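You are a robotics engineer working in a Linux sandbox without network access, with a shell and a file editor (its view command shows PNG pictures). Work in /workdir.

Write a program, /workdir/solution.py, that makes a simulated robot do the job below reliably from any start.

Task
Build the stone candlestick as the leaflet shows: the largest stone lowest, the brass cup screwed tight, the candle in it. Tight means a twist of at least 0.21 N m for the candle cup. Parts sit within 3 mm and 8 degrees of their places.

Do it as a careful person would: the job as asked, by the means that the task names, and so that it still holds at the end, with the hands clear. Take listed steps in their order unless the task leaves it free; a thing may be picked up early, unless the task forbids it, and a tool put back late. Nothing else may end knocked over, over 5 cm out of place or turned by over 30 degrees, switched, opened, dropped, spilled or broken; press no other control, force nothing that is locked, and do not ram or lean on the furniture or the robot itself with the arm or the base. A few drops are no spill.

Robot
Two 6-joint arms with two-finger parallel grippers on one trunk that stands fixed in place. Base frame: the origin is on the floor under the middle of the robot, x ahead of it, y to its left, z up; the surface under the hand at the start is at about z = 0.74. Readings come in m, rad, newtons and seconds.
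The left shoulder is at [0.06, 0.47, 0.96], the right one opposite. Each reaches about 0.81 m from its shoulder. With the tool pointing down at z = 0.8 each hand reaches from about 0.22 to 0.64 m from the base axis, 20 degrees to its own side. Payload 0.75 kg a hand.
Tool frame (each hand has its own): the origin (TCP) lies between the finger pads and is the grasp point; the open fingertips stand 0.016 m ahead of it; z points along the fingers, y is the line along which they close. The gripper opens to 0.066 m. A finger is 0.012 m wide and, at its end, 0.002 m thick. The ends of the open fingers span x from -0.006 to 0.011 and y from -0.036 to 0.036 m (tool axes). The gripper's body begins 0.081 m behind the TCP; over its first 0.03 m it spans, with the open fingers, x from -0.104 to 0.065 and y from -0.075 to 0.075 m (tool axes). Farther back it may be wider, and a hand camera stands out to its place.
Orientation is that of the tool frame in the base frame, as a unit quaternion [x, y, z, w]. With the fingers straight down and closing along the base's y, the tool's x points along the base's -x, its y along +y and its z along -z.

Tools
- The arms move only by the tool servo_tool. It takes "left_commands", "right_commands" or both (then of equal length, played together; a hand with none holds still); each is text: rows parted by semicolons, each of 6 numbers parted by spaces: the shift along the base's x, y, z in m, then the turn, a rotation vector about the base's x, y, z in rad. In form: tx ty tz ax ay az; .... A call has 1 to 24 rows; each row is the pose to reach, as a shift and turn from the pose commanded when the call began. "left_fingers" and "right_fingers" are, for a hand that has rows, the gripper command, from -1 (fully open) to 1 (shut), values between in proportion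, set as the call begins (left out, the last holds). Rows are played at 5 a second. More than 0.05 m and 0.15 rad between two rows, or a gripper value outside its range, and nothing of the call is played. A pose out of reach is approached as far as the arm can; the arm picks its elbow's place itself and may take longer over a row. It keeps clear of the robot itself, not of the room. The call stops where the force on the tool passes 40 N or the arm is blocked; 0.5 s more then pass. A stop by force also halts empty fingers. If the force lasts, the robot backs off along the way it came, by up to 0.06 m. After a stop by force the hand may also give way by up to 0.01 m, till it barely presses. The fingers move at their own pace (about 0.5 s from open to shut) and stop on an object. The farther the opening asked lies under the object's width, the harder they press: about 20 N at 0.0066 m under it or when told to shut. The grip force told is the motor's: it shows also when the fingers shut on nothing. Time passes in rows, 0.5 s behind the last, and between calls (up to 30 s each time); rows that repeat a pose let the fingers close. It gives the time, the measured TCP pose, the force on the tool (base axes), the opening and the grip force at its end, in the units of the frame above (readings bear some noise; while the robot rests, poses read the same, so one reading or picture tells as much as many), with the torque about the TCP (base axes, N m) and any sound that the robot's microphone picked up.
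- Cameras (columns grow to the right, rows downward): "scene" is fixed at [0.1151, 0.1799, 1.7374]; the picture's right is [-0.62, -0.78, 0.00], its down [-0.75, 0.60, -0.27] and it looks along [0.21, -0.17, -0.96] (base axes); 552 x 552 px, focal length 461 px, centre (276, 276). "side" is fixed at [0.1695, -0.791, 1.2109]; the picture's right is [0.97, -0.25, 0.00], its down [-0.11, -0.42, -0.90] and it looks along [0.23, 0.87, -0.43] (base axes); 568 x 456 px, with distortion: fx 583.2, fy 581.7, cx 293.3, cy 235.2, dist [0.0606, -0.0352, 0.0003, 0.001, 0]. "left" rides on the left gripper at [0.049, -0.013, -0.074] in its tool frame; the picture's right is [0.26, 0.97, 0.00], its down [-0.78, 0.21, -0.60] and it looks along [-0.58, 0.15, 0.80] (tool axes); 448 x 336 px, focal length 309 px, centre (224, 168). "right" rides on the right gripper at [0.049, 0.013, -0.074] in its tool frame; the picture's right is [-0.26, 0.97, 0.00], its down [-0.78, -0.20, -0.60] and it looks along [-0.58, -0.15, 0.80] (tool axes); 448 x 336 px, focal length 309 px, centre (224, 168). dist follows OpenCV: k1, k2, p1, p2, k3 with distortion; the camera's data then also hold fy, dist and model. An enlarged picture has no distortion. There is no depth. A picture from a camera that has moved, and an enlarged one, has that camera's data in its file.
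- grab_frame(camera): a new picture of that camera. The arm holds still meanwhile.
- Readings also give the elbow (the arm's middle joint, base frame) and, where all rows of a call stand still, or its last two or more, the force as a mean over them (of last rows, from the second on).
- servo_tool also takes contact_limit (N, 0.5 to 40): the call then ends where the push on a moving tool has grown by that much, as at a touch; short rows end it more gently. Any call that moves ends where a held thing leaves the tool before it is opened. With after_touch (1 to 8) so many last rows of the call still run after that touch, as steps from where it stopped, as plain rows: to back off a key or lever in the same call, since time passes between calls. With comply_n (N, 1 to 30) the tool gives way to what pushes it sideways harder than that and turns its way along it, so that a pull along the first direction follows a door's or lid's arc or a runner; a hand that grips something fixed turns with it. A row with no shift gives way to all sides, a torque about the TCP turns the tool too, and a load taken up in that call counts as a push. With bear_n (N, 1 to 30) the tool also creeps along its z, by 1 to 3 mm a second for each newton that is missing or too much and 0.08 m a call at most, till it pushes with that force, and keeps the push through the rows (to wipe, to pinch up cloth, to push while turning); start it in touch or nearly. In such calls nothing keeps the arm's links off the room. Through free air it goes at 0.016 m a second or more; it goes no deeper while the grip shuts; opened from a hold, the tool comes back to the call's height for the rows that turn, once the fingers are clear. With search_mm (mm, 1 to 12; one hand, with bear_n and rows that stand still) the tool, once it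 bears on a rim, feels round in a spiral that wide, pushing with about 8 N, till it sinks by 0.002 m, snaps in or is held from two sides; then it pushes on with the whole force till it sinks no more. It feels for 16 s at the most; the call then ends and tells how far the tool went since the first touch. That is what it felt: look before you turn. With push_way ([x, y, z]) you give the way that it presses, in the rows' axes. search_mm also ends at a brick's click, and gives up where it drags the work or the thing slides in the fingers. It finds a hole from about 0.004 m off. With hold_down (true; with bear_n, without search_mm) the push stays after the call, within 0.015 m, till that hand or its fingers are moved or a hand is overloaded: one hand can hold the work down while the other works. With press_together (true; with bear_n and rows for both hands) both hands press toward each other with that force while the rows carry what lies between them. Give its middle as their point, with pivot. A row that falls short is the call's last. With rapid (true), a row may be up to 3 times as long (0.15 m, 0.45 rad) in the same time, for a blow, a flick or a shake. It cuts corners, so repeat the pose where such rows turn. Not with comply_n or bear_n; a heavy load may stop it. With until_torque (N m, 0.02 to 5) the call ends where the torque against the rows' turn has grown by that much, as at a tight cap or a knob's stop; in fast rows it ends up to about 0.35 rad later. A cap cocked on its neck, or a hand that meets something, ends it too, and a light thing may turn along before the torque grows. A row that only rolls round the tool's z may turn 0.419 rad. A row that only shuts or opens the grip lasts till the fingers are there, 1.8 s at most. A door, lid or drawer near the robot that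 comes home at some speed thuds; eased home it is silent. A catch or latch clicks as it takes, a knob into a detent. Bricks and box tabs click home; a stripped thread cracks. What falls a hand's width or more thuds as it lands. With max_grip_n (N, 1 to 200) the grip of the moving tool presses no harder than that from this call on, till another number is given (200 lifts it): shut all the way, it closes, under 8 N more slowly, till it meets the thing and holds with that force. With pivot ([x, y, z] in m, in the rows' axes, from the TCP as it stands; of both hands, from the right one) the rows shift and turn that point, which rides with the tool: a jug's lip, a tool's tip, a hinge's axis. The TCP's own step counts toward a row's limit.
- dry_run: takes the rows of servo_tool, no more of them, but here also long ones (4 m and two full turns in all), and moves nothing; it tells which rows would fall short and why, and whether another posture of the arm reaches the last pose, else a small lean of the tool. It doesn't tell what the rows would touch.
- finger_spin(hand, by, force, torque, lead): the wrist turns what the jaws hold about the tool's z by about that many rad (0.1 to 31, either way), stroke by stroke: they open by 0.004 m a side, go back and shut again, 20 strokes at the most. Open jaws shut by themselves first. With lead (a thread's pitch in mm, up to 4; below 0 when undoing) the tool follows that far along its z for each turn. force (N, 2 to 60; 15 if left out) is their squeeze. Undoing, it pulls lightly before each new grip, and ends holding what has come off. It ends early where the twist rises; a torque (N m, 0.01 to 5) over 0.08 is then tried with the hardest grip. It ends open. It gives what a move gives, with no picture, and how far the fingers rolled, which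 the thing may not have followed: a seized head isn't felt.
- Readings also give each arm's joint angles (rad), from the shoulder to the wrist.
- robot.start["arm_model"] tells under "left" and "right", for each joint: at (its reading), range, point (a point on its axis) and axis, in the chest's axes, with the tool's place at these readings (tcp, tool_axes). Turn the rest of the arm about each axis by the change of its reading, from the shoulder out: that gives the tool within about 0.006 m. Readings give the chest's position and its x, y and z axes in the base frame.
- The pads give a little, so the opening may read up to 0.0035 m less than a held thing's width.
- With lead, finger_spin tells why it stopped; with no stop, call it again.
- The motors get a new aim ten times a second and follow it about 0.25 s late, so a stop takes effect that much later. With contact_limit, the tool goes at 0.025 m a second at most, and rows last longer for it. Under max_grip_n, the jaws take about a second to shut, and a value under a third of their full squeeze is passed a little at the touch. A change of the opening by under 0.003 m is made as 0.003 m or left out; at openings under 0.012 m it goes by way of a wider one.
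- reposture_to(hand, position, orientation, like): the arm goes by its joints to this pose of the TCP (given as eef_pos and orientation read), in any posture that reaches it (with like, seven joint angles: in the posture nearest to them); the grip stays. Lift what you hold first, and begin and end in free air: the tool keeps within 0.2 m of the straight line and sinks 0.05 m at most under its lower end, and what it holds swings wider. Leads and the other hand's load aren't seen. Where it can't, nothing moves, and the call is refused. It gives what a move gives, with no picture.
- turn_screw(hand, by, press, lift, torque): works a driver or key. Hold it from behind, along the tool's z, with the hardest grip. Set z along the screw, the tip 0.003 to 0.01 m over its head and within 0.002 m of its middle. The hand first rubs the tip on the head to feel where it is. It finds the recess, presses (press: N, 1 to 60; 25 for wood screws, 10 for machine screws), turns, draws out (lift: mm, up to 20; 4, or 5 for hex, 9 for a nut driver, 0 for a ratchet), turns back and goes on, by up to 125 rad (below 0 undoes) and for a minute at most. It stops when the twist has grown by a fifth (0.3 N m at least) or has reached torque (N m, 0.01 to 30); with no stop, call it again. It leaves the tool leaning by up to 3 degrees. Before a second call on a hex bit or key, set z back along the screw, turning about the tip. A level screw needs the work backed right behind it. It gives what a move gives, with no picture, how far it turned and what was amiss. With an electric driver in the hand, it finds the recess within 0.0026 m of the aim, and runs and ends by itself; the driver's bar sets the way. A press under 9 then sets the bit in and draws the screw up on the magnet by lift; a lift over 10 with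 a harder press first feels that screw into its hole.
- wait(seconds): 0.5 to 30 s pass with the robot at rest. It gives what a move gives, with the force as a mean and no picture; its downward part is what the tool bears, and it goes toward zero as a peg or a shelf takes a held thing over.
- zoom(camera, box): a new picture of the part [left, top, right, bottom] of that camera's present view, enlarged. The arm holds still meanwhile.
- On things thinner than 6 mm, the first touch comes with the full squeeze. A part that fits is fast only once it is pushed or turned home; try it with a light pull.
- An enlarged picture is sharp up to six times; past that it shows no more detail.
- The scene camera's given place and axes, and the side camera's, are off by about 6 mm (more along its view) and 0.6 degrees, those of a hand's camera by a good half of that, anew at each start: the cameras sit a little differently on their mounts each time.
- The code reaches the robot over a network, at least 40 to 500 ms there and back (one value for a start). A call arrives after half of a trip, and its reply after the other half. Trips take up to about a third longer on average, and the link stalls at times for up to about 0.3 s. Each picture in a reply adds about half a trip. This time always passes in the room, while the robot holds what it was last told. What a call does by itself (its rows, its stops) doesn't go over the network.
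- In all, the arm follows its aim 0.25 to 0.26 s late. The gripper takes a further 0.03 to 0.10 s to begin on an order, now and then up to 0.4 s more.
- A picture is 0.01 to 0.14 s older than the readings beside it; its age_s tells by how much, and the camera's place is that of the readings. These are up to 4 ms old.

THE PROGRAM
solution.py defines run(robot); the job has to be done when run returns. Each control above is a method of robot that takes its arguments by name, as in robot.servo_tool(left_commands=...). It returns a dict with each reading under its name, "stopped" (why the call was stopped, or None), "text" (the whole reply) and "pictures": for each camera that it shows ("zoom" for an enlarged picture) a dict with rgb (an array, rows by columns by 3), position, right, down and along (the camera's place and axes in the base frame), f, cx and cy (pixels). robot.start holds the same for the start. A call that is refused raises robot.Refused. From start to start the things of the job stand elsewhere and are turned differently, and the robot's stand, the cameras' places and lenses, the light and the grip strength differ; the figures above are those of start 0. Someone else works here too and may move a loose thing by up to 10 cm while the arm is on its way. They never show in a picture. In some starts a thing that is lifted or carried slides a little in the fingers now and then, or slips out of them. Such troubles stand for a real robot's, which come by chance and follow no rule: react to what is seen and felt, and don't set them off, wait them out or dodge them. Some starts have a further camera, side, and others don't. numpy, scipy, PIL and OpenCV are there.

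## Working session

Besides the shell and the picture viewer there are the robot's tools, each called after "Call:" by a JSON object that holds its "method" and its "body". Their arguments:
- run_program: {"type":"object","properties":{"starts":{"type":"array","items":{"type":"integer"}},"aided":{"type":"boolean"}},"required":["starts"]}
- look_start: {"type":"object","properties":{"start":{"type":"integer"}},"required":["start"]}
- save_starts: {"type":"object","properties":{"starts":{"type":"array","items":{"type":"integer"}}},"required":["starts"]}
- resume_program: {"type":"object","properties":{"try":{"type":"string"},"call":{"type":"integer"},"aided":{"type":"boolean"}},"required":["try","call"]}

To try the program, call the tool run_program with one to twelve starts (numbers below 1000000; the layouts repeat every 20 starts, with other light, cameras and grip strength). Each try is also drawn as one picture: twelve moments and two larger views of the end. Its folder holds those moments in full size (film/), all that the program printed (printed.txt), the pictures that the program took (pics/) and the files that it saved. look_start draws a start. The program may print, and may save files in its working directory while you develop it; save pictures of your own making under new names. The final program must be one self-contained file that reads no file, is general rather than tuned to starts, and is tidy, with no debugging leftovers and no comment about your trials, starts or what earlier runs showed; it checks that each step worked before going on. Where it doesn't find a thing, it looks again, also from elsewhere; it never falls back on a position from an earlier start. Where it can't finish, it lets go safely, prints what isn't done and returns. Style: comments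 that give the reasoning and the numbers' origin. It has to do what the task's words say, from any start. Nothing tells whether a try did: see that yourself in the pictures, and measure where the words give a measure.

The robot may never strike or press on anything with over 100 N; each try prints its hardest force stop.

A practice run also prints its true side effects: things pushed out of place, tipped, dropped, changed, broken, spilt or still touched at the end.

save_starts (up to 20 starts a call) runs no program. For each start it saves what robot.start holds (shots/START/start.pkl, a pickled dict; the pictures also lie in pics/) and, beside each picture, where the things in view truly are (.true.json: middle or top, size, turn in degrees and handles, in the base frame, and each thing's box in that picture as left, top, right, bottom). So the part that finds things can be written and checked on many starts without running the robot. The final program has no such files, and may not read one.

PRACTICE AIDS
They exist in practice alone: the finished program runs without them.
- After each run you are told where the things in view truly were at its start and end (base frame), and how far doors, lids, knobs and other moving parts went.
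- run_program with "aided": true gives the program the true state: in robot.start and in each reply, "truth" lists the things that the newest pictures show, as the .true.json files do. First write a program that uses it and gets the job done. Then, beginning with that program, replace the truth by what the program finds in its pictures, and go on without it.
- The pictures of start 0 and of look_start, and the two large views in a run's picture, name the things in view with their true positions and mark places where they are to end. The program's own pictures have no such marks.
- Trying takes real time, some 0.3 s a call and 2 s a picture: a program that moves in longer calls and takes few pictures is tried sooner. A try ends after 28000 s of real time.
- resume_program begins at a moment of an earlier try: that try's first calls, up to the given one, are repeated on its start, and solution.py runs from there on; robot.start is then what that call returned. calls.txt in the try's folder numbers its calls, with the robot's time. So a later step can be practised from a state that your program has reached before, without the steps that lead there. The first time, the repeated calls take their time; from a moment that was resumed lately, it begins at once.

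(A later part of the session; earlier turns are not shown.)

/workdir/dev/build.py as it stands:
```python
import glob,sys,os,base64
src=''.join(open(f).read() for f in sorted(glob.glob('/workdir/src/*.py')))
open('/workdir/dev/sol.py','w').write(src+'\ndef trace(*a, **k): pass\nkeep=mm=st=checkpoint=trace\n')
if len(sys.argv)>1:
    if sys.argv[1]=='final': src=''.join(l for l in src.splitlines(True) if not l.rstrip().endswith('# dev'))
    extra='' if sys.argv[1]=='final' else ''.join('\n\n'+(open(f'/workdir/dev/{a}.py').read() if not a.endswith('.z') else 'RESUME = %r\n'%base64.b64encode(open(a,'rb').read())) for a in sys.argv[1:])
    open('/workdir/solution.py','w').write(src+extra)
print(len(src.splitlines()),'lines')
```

```bash
cd /workdir && cat src/g_job.py
```

```text
# ------------------------------------------------------------------------------------------------- the job
SHORT = 0.008       # how far a part may slide down the rod by itself, where the hand has no room to follow
WOUND = 2.4         # how far the wrist rolls either way in a stroke; its stops are at 3
THREAD = 0.00125    # the pitch of an M8 thread, for a rod of 8 mm
TWIST = 0.3         # N m; tight is 0.21, and the margin is for the friction in the wrist's reading


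class Job:
    def __init__(self, robot):
        self.robot, self.scene = robot, Scene(robot)
        self.plinth, self.parts = self.scene.plinth, self.scene.parts
        self.cup, self.candle = self.parts[-2:]
        self.left, self.right = self.arms = [Arm(robot, side, self.scene) for side in ("left", "right")]
        self.left.other, self.right.other = self.right, self.left
        self.gauged = {}                # for each arm, where the plinth stood when it was gauged
        self.squint = {}                # and how far off it has seen the plinth from its post since

    # ---- the stack

    def seat(self, part):
        """The height of a part's foot when it is in place."""
        return TABLE + PLINTH_TOP + sum(lower.rise for lower in self.parts[:self.parts.index(part)])

    def entry(self, part):
        """The height of its foot when it first meets the rod, or the candle's when it meets the cup."""
        return self.seat(self.cup) + 2 * self.cup.half[2] if part is self.candle else TABLE + ROD_TOP

    def on_axis(self, part, foot, yaw=0.0):
        """A part's pose, upright on the rod's axis, with its foot at this height."""
        return frame([*self.plinth.pose[:2, 3], foot + part.half[2]], turn(z=yaw))

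    def seating(self, arm, part, grip, short=0.002):
        """The cost of bringing a part to so far short of its place with this grip, and the best heading for it."""
        tool, offs = inverse(grip), (0, -0.4, 0.4, -0.9, 0.9, np.pi)
        if part is self.cup:            # the wrist starts wound back, and spins it about its own axis
            offs = (WOUND,)
            if lean(tool @ frame(axes=DOWN)) > 0.06:
                return np.inf, 0.0
        obstacles, gap = self.scene.obstacles(part), opening(part, grip)
        straight = arm.bearing(self.plinth.pose[:3, 3]) - heading(tool @ frame(axes=DOWN))
        feet = self.entry(part) + 0.02, self.seat(part) + short
        return least((0.5 * abs(off) + effort(arm, [self.on_axis(part, foot, straight + off) @ tool for foot in feet],
                                              gap, obstacles), straight + off) for off in offs)

    # ---- watching

    def post(self, arm):
        """Where an idle arm stands to watch the rod from the side, out of the other one's way."""
        aim, obstacles = self.plinth.pose[:3, 3] + UP * 0.1, self.scene.obstacles()
        poses = [(abs(pitch - 0.45) + abs(off) + 3 * (0.44 - distance),
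                  aimed(arm, aim, distance, turn(z=arm.bearing(aim) + off) @ turn(y=-pitch) @ DOWN))
                 for pitch in (0.45, 0.3, 0.15) for off in (0, -0.25, 0.25) for distance in (0.44, 0.38, 0.33)]
        return least((cost + effort(arm, [pose], WIDE_OPEN, obstacles, 0.02), pose) for cost, pose in poses)[1]

    def stand_by(self, arm, busy=None):
        """Sends an arm to its post, or further off if the other one has work to do near that."""
        post = self.post(arm) if arm in self.gauged else None
        if post is None or (busy is not None and norm(post[:2, 3] - busy[:2]) < 0.25):
            arm.park()
        elif norm(arm.pose[:3, 3] - post[:3, 3]) > 0.03:
            arm.travel(post, 0.02, WIDE_OPEN)

    def watch(self, watcher):
        """A view of the whole candlestick.  The plinth in it sets the view right, and shows if it was nudged."""
        plinth, worker = self.plinth, watcher.other
        top = ROD_TOP + 0.05 + 0.08 * self.cup.built
        view = watcher.look(carry(plinth.pose, np.vstack([plinth.shape.corners, 0.05 * ring(4) + UP * top])))
        if norm(worker.pose[:2, 3] - plinth.pose[:2, 3]) < 0.1:
            worker.hide_in(view)
        unmasked = view.open.copy()
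        for part in self.parts:
            if part.built or part is worker.held:
                view.hide(carry(part.pose if part.built else worker.pose @ worker.grip, part.skin))
        fit = Fit(plinth.shape, plinth.pose, [view], [0.002, 0.002, 0.0001, 0.002, 0.002, 0.05], 0.005)
        slip = (fit.pose[:3, 3] - plinth.pose[:3, 3]) * [1, 1, 0]
        trace('  watch', round(fit.match, 2), st(plinth.pose, fit.pose))  # dev
        if fit.match < 0.5:
            keep('plinth', view, fit=fit.pose)  # dev
            raise Trouble("the plinth is not where it was")
        # A gauged arm is good to 1.5 mm; up to that, what it first sees amiss is its own error.
        squint = self.squint.setdefault(watcher, slip * (norm(slip) < 0.0015))
        self.scene.move_plinth(frame(plinth.pose[:3, 3] + slip - squint, turn(z=heading(fit.pose))))
        view.open, view.pose = unmasked, shifted(view.pose, -squint)
        return view

    def sight(self, arm):
        """Measures a held part from two sides.  Its own hand's camera says how it sits in the fingers; the other
        one, which has the rod in the same picture, says by how much the arm's reading is off.  Returns that."""
        guess = in_hand(arm)
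        view = self.watch(arm.other)
        fit = Fit(arm.held.shape, guess, [view], [0.0007] * 3 + [0.004] * 3, 0.003, PLAY / 2)
        trace('  sight', round(fit.match, 2), st(guess, fit.pose), 'foot', mm(carry(fit.pose, -UP * arm.held.half[2]) - self.plinth.pose[:3, 3] - UP * (self.entry(arm.held) - TABLE)), 'lean', np.degrees(lean(fit.pose)).round(1))  # dev
        keep('side', view, part=arm.held.name, fit=fit.pose)  # dev
        foot = -UP * arm.held.half[2]
        return (carry(fit.pose, foot) - carry(guess, foot)) * (fit.match > 0.5)

    def on_rod(self, part, view, yaws, heights):
        """The best Fit of a part on the rod's axis, at about these heights above its place; or None."""
        wood = wood_tone(view)
        fits = [Fit(part.shape, self.on_axis(part, self.seat(part) + height, yaw), [view],
                    [0.0004, 0.0004, 0.002, 0.02, 0.02, 0.2], 0.003, PLAY / 2) for yaw in yaws for height in heights]
        fit = max((part.rate(each, view, wood) for each in fits), key=lambda each: each.merit)
        trace('  on rod', part.name, round(fit.match, 2), round(fit.merit, 2), st(self.on_axis(part, self.seat(part), yaws[0]), fit.pose))  # dev
        keep('placed', view, part=part.name, fit=fit.pose)  # dev
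        fit.proud = fit.pose[2, 3] - part.half[2] - self.seat(part)
        return fit if fit.merit > 0.25 else None

    def in_place(self, part, watcher, yaws):
        """Whether a part is seen on the stack, as level and as low as the task wants; if so it counts as built."""
        fit = self.on_rod(part, self.watch(watcher), yaws, (0, 0.004))
        if fit and fit.proud < 0.0025 and lean(fit.pose) < 0.12:
            part.pose, part.built = fit.pose, True
            self.plinth.shape.built = min(self.seat(part) + 2 * part.half[2] - TABLE, ROD_TOP)
        return part.built

    # ---- fetching

    def best_hold(self, part, onward=True):
        """The cost, arm and grip for taking a part; with onward, one that also puts it on is much preferred."""
        obstacles, seatings, best = self.scene.obstacles(part), {}, None
        for (cost, slant, grip), arm in itertools.product(holds(part), self.arms):
            if best and cost > best[0]:
                break
            tool, gap = part.pose @ inverse(grip), opening(part, grip)
            if arm.strain(tool) >= 1:
                continue
            # Beside a board's edge the fingertips may have to stay higher; 4 mm of that still leaves them a bite.
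            lift = above_ground(arm, tool, gap)
            tool = shifted(tool, UP * lift)
            cost += 200 * lift + effort(arm, [shifted(tool, UP * height) for height in (0, 0.02, 0.04)], gap, obstacles)
            if np.isfinite(cost) and lift < 0.004:
                grip = inverse(tool) @ part.pose
                if onward and (arm, slant) not in seatings:
                    seatings[arm, slant] = min(self.seating(arm, part, grip)[0], 10)
                twist = abs(wrap(heading(tool @ frame(axes=DOWN)) - arm.bearing(tool[:3, 3])))
                best = least(filter(None, [best, (cost + 0.1 * twist + seatings.get((arm, slant), 0), arm, grip)]))
        return best

    def pick(self, part, onward=True):
        """Takes a part from where it lies and returns the arm that holds it."""
        hold = self.best_hold(part, onward)
        arm = hold[1] if hold else min(self.arms, key=lambda each: norm(each.chain.shoulder - part.pose[:3, 3]))
        for _ in range(2):
            if arm not in self.gauged:
                self.gauge(arm)
            self.stand_by(arm.other, part.pose[:3, 3])
            views = examine(arm, part)
            hold = self.best_hold(part, onward)
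            if hold is None:
                break
            if hold[1] is arm:
                trace(' take', part.name, arm.side, 'cost', round(hold[0], 2), 'slant', np.degrees(lean(inverse(hold[2]) @ frame(axes=DOWN))).round())  # dev
                take(arm, part, hold[2], views)
                return arm
            arm = hold[1]
        raise Trouble(f"no hand can take the {part.name} where it lies")

    def gauge(self, arm):
        self.gauged.pop(arm, None)
        self.squint.pop(arm, None)
        arm.other.park()
        misses = gauge(arm)
        trace('gauge', arm.side, misses, np.degrees(arm.errors.values[:6]))  # dev
        self.gauged[arm] = self.plinth.pose

    def resting_place(self, arm, keep_clear):
        """A pose for the held part on free, level ground, from where it can be taken to the rod."""
        part, scene = arm.held, self.scene
        taken = np.any([scene.footprint(other) for other in [self.plinth] + self.parts if other.pose is not None], 0)
        taken |= keep_clear
        level = ~grown(scene.boards, 0.7 * part.half[0] + 0.006) | ~grown(~scene.boards, 0.7 * part.half[0] + 0.006)
        free = level & ~grown(taken, part.half[0] + 0.015) & ~grown(~scene.ground, part.half[0] + 0.03)
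        # The best place is near, neither cramped nor at full stretch, and leaves the hand room on every side.
        costs = (norm(GRID - arm.pose[:2, 3]) + 3 * np.abs(norm(GRID - arm.chain.shoulder[:2]) - 0.48)
                 + 3 * disc_mean(taken | ~scene.ground, 0.1) + np.where(free & (GRID[..., 0] > 0.28), 0, np.inf))
        obstacles, gap, choices = scene.obstacles(part), opening(part, arm.grip), []
        while np.isfinite(costs.min()) and (len(choices) < 4 or least(choices)[0] > 10 and len(choices) < 60):
            spot = GRID[np.unravel_index(costs.argmin(), costs.shape)]
            cost, costs[norm(GRID - spot) < 0.05] = costs.min(), np.inf
            straight = arm.bearing(np.r_[spot, 0]) - heading(inverse(arm.grip) @ frame(axes=DOWN))
            for off in (0, -0.8, 0.8, -1.57, 1.57, np.pi):
                part.pose = frame([*spot, scene.floor(spot) + part.half[2]], turn(z=straight + off))
                tool = part.pose @ inverse(arm.grip)
                lift = above_ground(arm, tool, gap)
                here = effort(arm, [shifted(tool, UP * (lift + height)) for height in (0.001, 0.03)], gap, obstacles)
                if np.isfinite(here):
                    choices.append((cost + here + 0.2 * abs(off) + 100 * lift + (self.best_hold(part) or [20])[0],
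                                    part.pose))
                    if not isinstance(part.shape, Stone):
                        break
        part.pose = None
        if not choices:
            raise Trouble(f"there is no room to put the {part.name} down")
        trace(' put down', part.name, mm(least(choices)[1][:3, 3]), 'cost', round(least(choices)[0], 1), len(choices))  # dev
        return least(choices)[1]

    def put_down(self, arm, keep_clear=False):
        part, rest = arm.held, self.resting_place(arm, keep_clear)
        self.stand_by(arm.other, rest[:3, 3])
        arm.travel(shifted(rest @ inverse(arm.grip), UP * 0.03), 0.008)
        in_hand(arm)
        tool = rest @ inverse(arm.grip)
        tool = shifted(tool, UP * above_ground(arm, tool, opening(part, arm.grip)))
        arm.land(shifted(tool, UP * 0.005), PAD, 0.003)
        # 1.5 mm too far: the soft joints make that a touch of 1 N.
        arm.sink(arm.pose[2, 3] - tool[2, 3] + 0.0015, 0.002)
        release(arm)
        part.pose[2, 3] = rest[2, 3]
        arm.steer(shifted(arm.pose, UP * 0.035), 0.01)

    def fetch(self, part):
        """Gets a part into a hand in such a way that it can be put on, by way of another place if need be."""
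        for _ in range(3):
            arm = self.pick(part)
            if np.isfinite(self.seating(arm, part, arm.grip, SHORT)[0]):
                return arm
            self.put_down(arm)
        raise Trouble(f"no hand can bring the {part.name} to the rod")

    # ---- the plinth

    def good_spot(self):
        """Where the plinth should stand, the strip that it sweeps on its way there, and the stones in that.

        The cup is spun with the tool upright, which an arm can do to 0.56 m from its shoulder; the other parts
        go on with the hand slanted, to 0.66 m.  The cup and the other fittings lie on the right.
        """
        plinth, scene = self.plinth, self.scene
        near, far = (norm(GRID - arm.chain.shoulder[:2]) for arm in (self.right, self.left))
        costs = (np.maximum(near - 0.535, 0) / 0.02) ** 2 + (np.maximum(far - 0.6, 0) / 0.05) ** 2
        here = plinth.pose[:2, 3]
        loose = [part for part in self.parts if not part.built and part.pose is not None]
        prints, walls = [scene.footprint(part) for part in loose], grown(scene.boards | ~scene.ground, 0.006)
        corners = carry(plinth.pose, plinth.shape.corners * 1.06)
        walls &= ~grown(cells_within(corners), 0.008)
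        choices = [(costs[cell_of(here)] - 1, here, None, [])]
        for spot in GRID[::5, ::5][(costs < costs[cell_of(here)] - 1)[::5, ::5] & (costs < 6)[::5, ::5]]:
            moved = corners + np.r_[spot - here, 0]
            strip = cells_within(np.vstack([corners, moved]))
            if spot[0] > 0.33 and not (strip & walls).any():
                strip = grown(strip, 0.008) | grown(cells_within(moved), 0.025)
                blocking = [part for part, cells in zip(loose, prints) if (cells & strip).any()]
                if all(isinstance(part.shape, Stone) for part in blocking):
                    choices.append((costs[cell_of(spot)] + 3 * norm(spot - here) + 0.7 * len(blocking),
                                    spot, strip, blocking))
        return least(choices)[1:]

    def slide(self, spot):
        """Draws the plinth along the table by its rod, held low so that it does not tip."""
        plinth, obstacles = self.plinth, self.scene.obstacles(self.plinth)
        height = max(0.065, plinth.shape.built + 0.015)

        def tools(arm, pitch):
            axes = turn(z=arm.bearing(plinth.pose[:3, 3])) @ turn(y=-pitch) @ DOWN
            first = frame(plinth.pose[:3, 3] + UP * height, axes)
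            return [shifted(first, np.r_[spot - plinth.pose[:2, 3], 0] * share) for share in (0, 0.5, 1)]

        cost, arm, pitch = least((effort(arm, tools(arm, pitch), 0.03, obstacles) + abs(pitch - 0.6), arm, pitch)
                                 for arm in self.arms for pitch in (0.6, 0.7, 0.8))
        trace('slide', arm.side, round(cost, 2), pitch, mm(plinth.pose[:2, 3]), mm(spot))  # dev
        if not np.isfinite(cost):
            raise Trouble("no hand can draw the plinth nearer")
        if arm not in self.gauged:
            self.gauge(arm)
        arm.other.park()
        start, _, end = tools(arm, pitch)
        back = -0.06 * unit(start[:3, 2] * [1, 1, 0]) + UP * 0.02
        arm.travel(shifted(start, back), gap=WIDE_OPEN)
        view = arm.look()
        fit = Fit(plinth.shape, plinth.pose, [view], plinth.doubt(0.003, 0.003), 0.005)
        trace(' rod', round(fit.match, 2), st(plinth.pose, fit.pose))  # dev
        keep('rod', view, fit=fit.pose)  # dev
        if fit.match < 0.4:
            raise Trouble("the plinth is not where it was")
        arm.steer(start, 0.002, stride=0.008)
        arm.fingers(0.0)
        trace(' gap', mm(arm.gap))  # dev
        held = 0.003 < arm.gap < 0.012
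        if held:
            arm.steer(end, 0.005, 2, stride=0.005)
        arm.fingers(WIDE_OPEN)
        arm.steer(shifted(arm.pose, back), 0.008)
        self.scene.move_plinth(shifted(plinth.pose, np.r_[spot - plinth.pose[:2, 3], 0] * held))
        self.look_round()

    def prepare(self):
        """Has the plinth within reach of both arms, and both gauged on it where it now stands."""
        for _ in range(8):
            spot, strip, blocking = self.good_spot()
            if strip is not None: trace('spot', mm(spot), [part.name for part in blocking])  # dev
            if blocking:
                self.put_down(self.pick(blocking[0], onward=False), strip)
            elif strip is not None:
                self.slide(spot)
            else:
                break
        for arm in self.arms:
            if arm not in self.gauged or norm(self.gauged[arm][:3, 3] - self.plinth.pose[:3, 3]) > 0.02:
                self.gauge(arm)

    def look_round(self):
        """Parks the arms and finds everything anew."""
        for arm in self.arms:
            arm.park()
        self.scene.survey(held=self.left.held or self.right.held)
        trace('survey', mm(self.plinth.pose[:2, 3]) if self.plinth.pose is not None else '', 'missing', [part.name for part in [self.plinth] + self.parts if part.pose is None])  # dev

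    # ---- building

    def start_on(self, arm, aside):
        """One try at getting the held part onto the rod's tip, or the candle into the cup's mouth."""
        part, entry, foot = arm.held, self.entry(arm.held), -UP * arm.held.half[2]

        def tool(height):
            cost, yaw = self.seating(arm, part, arm.grip, SHORT)
            if not np.isfinite(cost):
                raise Trouble(f"the {part.name} has turned too far in the fingers")
            return self.on_axis(part, entry + height, yaw) @ inverse(arm.grip)

        if norm(tool(0)[:2, 3] - arm.pose[:2, 3]) > 0.02:
            arm.travel(tool(0.03), 0.008)
            in_hand(arm)
        arm.land(tool(0.014), carry(arm.grip, foot), 0.004, 2)
        error = self.sight(arm)
        arm.land(shifted(tool(0.005), aside - error), carry(arm.grip, foot))
        # Going 8 mm too far is a push of 6 N if the hole is missed; more would wrench the part round.
        arm.sink(carry(arm.pose @ arm.grip, foot)[2] + error[2] - entry + (0.005 if part is self.cup else 0.008), 0.001)
        off = carry(in_hand(arm), foot) + error - [*self.plinth.pose[:2, 3], entry]
        trace('  started', mm(off), 'hand', mm(arm.pose[2, 3]))  # dev
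        if off[2] < (0 if part is self.cup else -0.003) and norm(off[:2]) < 0.003:
            return True
        trace('  MISSED')  # dev
        keep('side', self.watch(arm.other), part=part.name, fit=arm.pose @ arm.grip)  # dev
        arm.steer(shifted(arm.pose, UP * 0.03), 0.008, stride=0.006)
        return False

    def lower(self, arm):
        """Leads a part down the rod to its place, or as near as the hand has room."""
        part, obstacles = arm.held, self.scene.obstacles(arm.held)
        for attempt in range(3):
            way = (arm.pose @ arm.grip)[2, 3] - part.half[2] - self.seat(part)
            cramped = arm.room(shifted(arm.pose, -UP * (way - 0.002)), opening(part, arm.grip), obstacles) < 0.001
            trace('  lower', mm(way), 'cramped' * int(cramped))  # dev
            if way < (SHORT + 0.002 if cramped else 0.002):
                return
            depth = way - SHORT if cramped else way + 0.002
            if attempt:
                arm.wiggle(min(depth, 0.02))
            else:
                arm.sink(depth, 0.004)
            in_hand(arm)

    def put_on(self, arm):
        """Lowers the held part to its place, lets go, and checks that it is there."""
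        part = arm.held
        self.stand_by(arm.other)
        if not any(self.start_on(arm, aside) for aside in np.vstack([np.zeros((2, 3)), 0.001 * ring(4)])):
            raise Trouble(f"the {part.name} does not go on")
        if part is self.cup:
            self.screw(arm)
        else:
            self.lower(arm)
            release(arm)
        clear = max(self.entry(part), self.seat(part) + 2 * part.half[2]) + 0.035
        arm.steer(shifted(arm.pose, UP * (clear - arm.pose[2, 3])), 0.01, stride=0.01)
        if not self.in_place(part, arm.other, [heading(part.pose)]):
            raise Trouble(f"the {part.name} is not in its place")

    def roll(self, arm, to, step, lead=0.0, **options):
        """Rolls the wrist to an angle, in rows of so many rad; tells whether a rising twist stopped it."""
        way = to - arm.chain.angles(arm.reading)[5]
        calls = int(abs(way) / 3) + 1
        for _ in range(calls):
            angles = np.linspace(0, way / calls, int(abs(way / calls) / step) + 2)[1:]
            reply = arm.servo(np.outer(angles, np.kron([lead / (2 * np.pi), 1], arm.reading[:3, 2])), **options)
            if options: trace('   roll', np.round(arm.chain.angles(arm.reading)[5], 2), 'z', mm(arm.pose[2, 3]), 'T', reply[arm.side + '_ft_torque'], 'F', reply[arm.side + '_contact_force'], 'gap', mm(arm.gap))  # dev
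            if reply["stopped"]:
                return True
        return False

    def screw(self, arm):
        """Turns the cup down, stroke by stroke, until it is tight twice running."""
        checkpoint(self)  # dev
        tight = 0
        for stroke in range(10):
            if stroke:
                self.roll(arm, -WOUND, 0.4)
                arm.fingers(0.0)
                arm.held = self.cup
            tight = tight + 1 if self.roll(arm, WOUND, 0.135, THREAD, until_torque=TWIST) else 0
            release(arm)
            self.on_rod(self.cup, self.watch(arm.other), [0], (0, 0.003, 0.006))
            if tight == 2:
                return

    def recover(self):
        """After a trouble: the hands free and out of the way, and everything found anew."""
        self.look_round()
        for arm in self.arms:
            if arm.held:
                self.put_down(arm)

    def build(self):
        self.look_round()
        for part in self.parts:
            if part.built: continue  # dev
            trace('==', part.name)  # dev
            checkpoint(self)  # dev
            for attempt in range(4):
                try:
                    if attempt:
                        self.recover()
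                    if part.pose is None:
                        raise RuntimeError("not found")
                    self.prepare()
                    self.put_on(self.fetch(part))
                    break
                except Trouble as trouble:
                    trace('TROUBLE', trouble)  # dev
            else:
                raise RuntimeError("gave up")
        for arm in self.arms:
            arm.park()
```

```bash
cd /workdir && cat dev/p1.py dev/off.py && python3 dev/build.py hook && time python3 dev/p1.py "[7]"
```

```text
from off import *
import time
def job_of(n):
    r,sc,arms=scene_of(n); j=Job(r); j.scene=sc; j.plinth,j.parts=sc.plinth,sc.parts
    for a in j.arms: a.scene=sc
    T={}
    for e in LOG(n):
        if e.get('tag')=='tile': T.update(truth(e))
    sm=cv2.GaussianBlur(sc.boards.astype(np.float32),(0,0),6); gx,gy=np.gradient(sm)
    for p in j.parts[:5]:
        t=T.get(p.name.split()[0])
        if t is None: continue
        c=cell_of(p.pose[:3,3]); g=unit(np.array([gx[c],gy[c],0.])); p.pose[2,3]=t['centre'][2]
        if t.get('tilt'): p.pose=nudged(p.pose,np.r_[0,0,0,np.cross(g,UP)*np.radians(t['tilt'])])
    return j
if __name__=='__main__':
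  for n in eval(sys.argv[1]) if len(sys.argv)>1 else range(20):
    j=job_of(n); t=time.time(); spot,strip,bl=j.good_spot(); here=j.plinth.pose[:2,3].copy(); t1=time.time()-t
    j.plinth.pose=shifted(j.plinth.pose,np.r_[spot-here,0]); o=''
    for p in j.parts:
        if p.pose is None: continue
        h=j.best_hold(p) if p not in bl else None
        o+=' %s%s:%s'%(p.name[:3],'(%d)'%np.degrees(lean(p.pose)) if lean(p.pose)>.03 else '','--' if p in bl else 'NONE' if h is None else '%s%.1f/%d'%(h[1].side[0],h[0],np.degrees(lean(inverse(h[2])@frame(axes=DOWN))).round()))
        p.pose=j.on_axis(p,j.seat(p)); p.built=True
    print(n,(spot*100).round(),round(norm(spot-here)*100),[round(norm(spot-a.chain.shoulder[:2]),2).item() for a in j.arms],o,'%.1fs'%(time.time()-t))
"""offline scenes from the data set -> dev/scenes.pkl"""
from data import *
import sol
from sol import *
class Fake:
    def __init__(s,n):
        s.start=pickle.load(open(f'shots/{n}/start.pkl','rb'))
def scene_of(n):
    r=Fake(n); sc=Scene(r); d=pickle.load(open('dev/scenes.pkl','rb'))[n]
    sc.boards,sc.ground,sc.clutter=d['maps']
    for p,q in zip([sc.plinth]+sc.parts,d['poses']): p.pose=q
    return r,sc,[Arm(r,s,sc) for s in ('left','right')]
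def chart(sc,extra=None):
    im=np.full(GRID.shape[:2]+(3,),90,np.uint8); im[sc.ground]=(225,205,170); im[sc.boards]=(130,180,220)
    for p,c in zip([sc.plinth]+sc.parts,[(70,70,70),(130,130,140),(255,255,255),(170,60,50),(170,150,100),(0,0,0),(110,70,40),(200,160,0),(160,120,0),(220,0,40)]):
        if p.pose is not None: im[cells_within(carry(p.pose,p.skin))]=c
    for y in (.47,-.47):
        for r in (.56,.66): im[np.abs(norm(GRID-[.06,y])-r)<.001]=(0,150,0) if r<.6 else (255,0,0)
    if extra: extra(im)
    return np.ascontiguousarray(im[15:240,50:-50][::-1,::-1])
if __name__=='__main__':
    out={}
    for n in range(20):
        L=LOG(n); r=Fake(n); sc=Scene(r); T=[e for e in L if e.get('tag')=='tile']
        sc.tiles=lambda:[View(e['pic'],camera_pose(e['pic'])) for e in T]
        sc.survey(); out[n]=dict(maps=(sc.boards,sc.ground,sc.clutter),poses=[p.pose for p in [sc.plinth]+sc.parts]); print(n,[p.name for p in [sc.plinth]+sc.parts if p.pose is None],end=' ')
    pickle.dump(out,open('dev/scenes.pkl','wb'))
    mont([chart(scene_of(n)[1]) for n in range(20)],4,'/tmp/a.png',0.85)
1597 lines
7 [36.  1.] 21 [0.55, 0.57]  gre(25):l2.7/27 whi(15):l1.7/0 red:-- tan:l0.8/0 bla:l0.6/0 col:r0.3/9 dri:r0.2/9 cup:r0.2/9 can:r0.2/9 2.1s
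real	0m2.883s
user	0m2.923s
sys	0m0.137s
```

```bash
cd /workdir && sed -i 's/j.plinth,j.parts=sc.plinth,sc.parts$/j.plinth,j.parts=sc.plinth,sc.parts; j.cup,j.candle=j.parts[-2:]/' dev/p1.py && time python3 dev/p1.py
```

```text
0 [38. -4.] 11 [0.6, 0.54]  gre:-- whi:l1.8/17 red(21):l3.9/17 tan:l1.1/17 bla:l0.8/17 col:r0.3/0 dri:r0.2/0 cup:r1.3/0 can:r0.2/9 4.0s
1 [39. -3.] 20 [0.6, 0.55]  gre:-- whi:l1.3/17 red:l1.0/17 tan:l2.0/9 bla:l0.8/17 col:r0.3/9 dri:r0.2/9 cup:r1.5/0 can:r0.1/9 2.6s
2 [38. -4.] 17 [0.6, 0.54]  gre:l1.0/26 whi:l2.1/9 red:-- tan:l1.2/17 bla:l1.8/17 col:r0.2/0 dri:r0.2/0 cup:r1.4/0 can:r0.1/9 3.3s
3 [38. -4.] 11 [0.6, 0.54]  gre:l1.2/26 whi(15):l1.0/17 red:l1.0/17 tan:-- bla:l1.0/17 col:r0.3/0 dri:r0.2/0 cup:r1.4/0 can:r0.1/9 3.5s
4 [38. -4.] 9 [0.6, 0.54]  gre:l1.2/26 whi:l1.1/17 red:r0.6/0 tan:l0.9/17 bla:l0.9/17 col:r0.3/0 dri:r0.2/0 cup:r1.4/0 can:r0.1/9 5.1s
5 [38. -4.] 8 [0.6, 0.54]  gre:l1.2/26 whi:l1.0/17 red:l1.6/19 tan:-- bla:l0.9/17 col:r0.2/0 dri:r0.2/0 cup:r1.4/0 can:r0.1/9 3.0s
6 [38. -4.] 15 [0.6, 0.54]  gre:l3.0/27 whi:l1.5/17 red:-- tan:l1.8/17 bla:l0.8/17 col:r0.3/0 dri:r0.2/0 cup:r1.3/0 can:r0.1/9 3.1s
7 [36.  1.] 21 [0.55, 0.57]  gre(25):l2.7/27 whi(15):l1.7/0 red:-- tan:l0.8/0 bla:l0.6/0 col:r0.3/9 dri:r0.2/9 cup:r2.4/0 can:r0.3/17 2.4s
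8 [38. -4.] 9 [0.6, 0.54]  gre(24):l2.5/27 whi:l2.1/12 red:l0.9/17 tan:l1.1/17 bla:l0.8/17 col:r0.3/0 dri:r0.2/0 cup:r1.4/0 can:r0.1/9 4.5s
9 [35. -2.] 13 [0.57, 0.54]  gre:-- whi:l1.3/9 red:-- tan(12):l0.9/9 bla:l0.7/9 col:r0.2/0 dri:r0.2/0 cup:r1.4/0 can:r0.1/9 2.3s
10 [37. -5.] 10 [0.61, 0.52]  gre(16):-- whi:l0.9/17 red:r0.6/0 tan:-- bla:l0.8/17 col:r0.3/0 dri:r0.2/0 cup:r1.4/0 can:r0.1/0 5.1s
11 [34. -7.] 6 [0.61, 0.49]  gre(6):l2.0/27 whi:l0.9/17 red:l1.0/17 tan:l2.5/17 bla:l0.8/17 col:r0.3/0 dri:r0.2/0 cup:r1.4/0 can:r0.1/0 2.5s
12 [38. -4.] 10 [0.6, 0.54]  gre(21):l2.2/27 whi:l1.2/17 red:l2.6/12 tan(29):l2.3/19 bla:l0.8/17 col:r0.3/0 dri:r0.2/0 cup:r1.3/0 can:r0.1/9 5.3s
13 [38. -4.] 14 [0.6, 0.54]  gre(15):l0.9/26 whi:l0.9/17 red:l1.1/17 tan(15):l1.2/17 bla:l0.8/17 col:r0.3/0 dri:r0.2/0 cup:r1.3/0 can:r0.1/9 3.3s
14 [38. -4.] 10 [0.6, 0.54]  gre:l1.2/26 whi:l1.4/17 red:l1.0/17 tan:l1.9/17 bla:l0.8/17 col:r0.3/0 dri:r0.2/0 cup:r1.4/0 can:r0.1/9 5.7s
15 [38. -4.] 11 [0.6, 0.54]  gre:l1.2/26 whi(19):l1.5/17 red:-- tan:l1.5/17 bla:l0.8/17 col:r0.3/0 dri:r0.2/0 cup:r1.3/0 can:r0.1/9 5.4s
16 [41. -7.] 12 [0.64, 0.53]  gre:l2.3/26 whi:l1.1/26 red(21):r0.4/0 tan:r0.8/9 bla:l1.3/26 col:r0.3/0 dri:r0.2/0 cup:r1.3/0 can:r0.1/9 4.2s
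17 [35. -2.] 16 [0.57, 0.54]  gre:r1.5/26 whi:l0.9/17 red:-- tan(21):l0.7/17 bla:l0.7/9 col:r0.3/0 dri:r0.2/0 cup:r1.4/0 can:r0.1/9 3.3s
18 [38. -4.] 10 [0.6, 0.54]  gre:l1.0/26 whi(17):l0.7/17 red:l0.9/17 tan:l1.1/17 bla:l1.2/17 col:r0.3/0 dri:r0.2/0 cup:r1.4/0 can:r0.1/9 3.1s
19 [38. -4.] 14 [0.6, 0.54]  gre:-- whi:l2.6/9 red:-- tan:l0.9/17 bla:l0.9/17 col:r0.3/0 dri:r0.2/0 cup:r1.4/0 can:r0.1/9 7.0s
real	1m20.352s
user	1m19.677s
sys	0m0.748s
```

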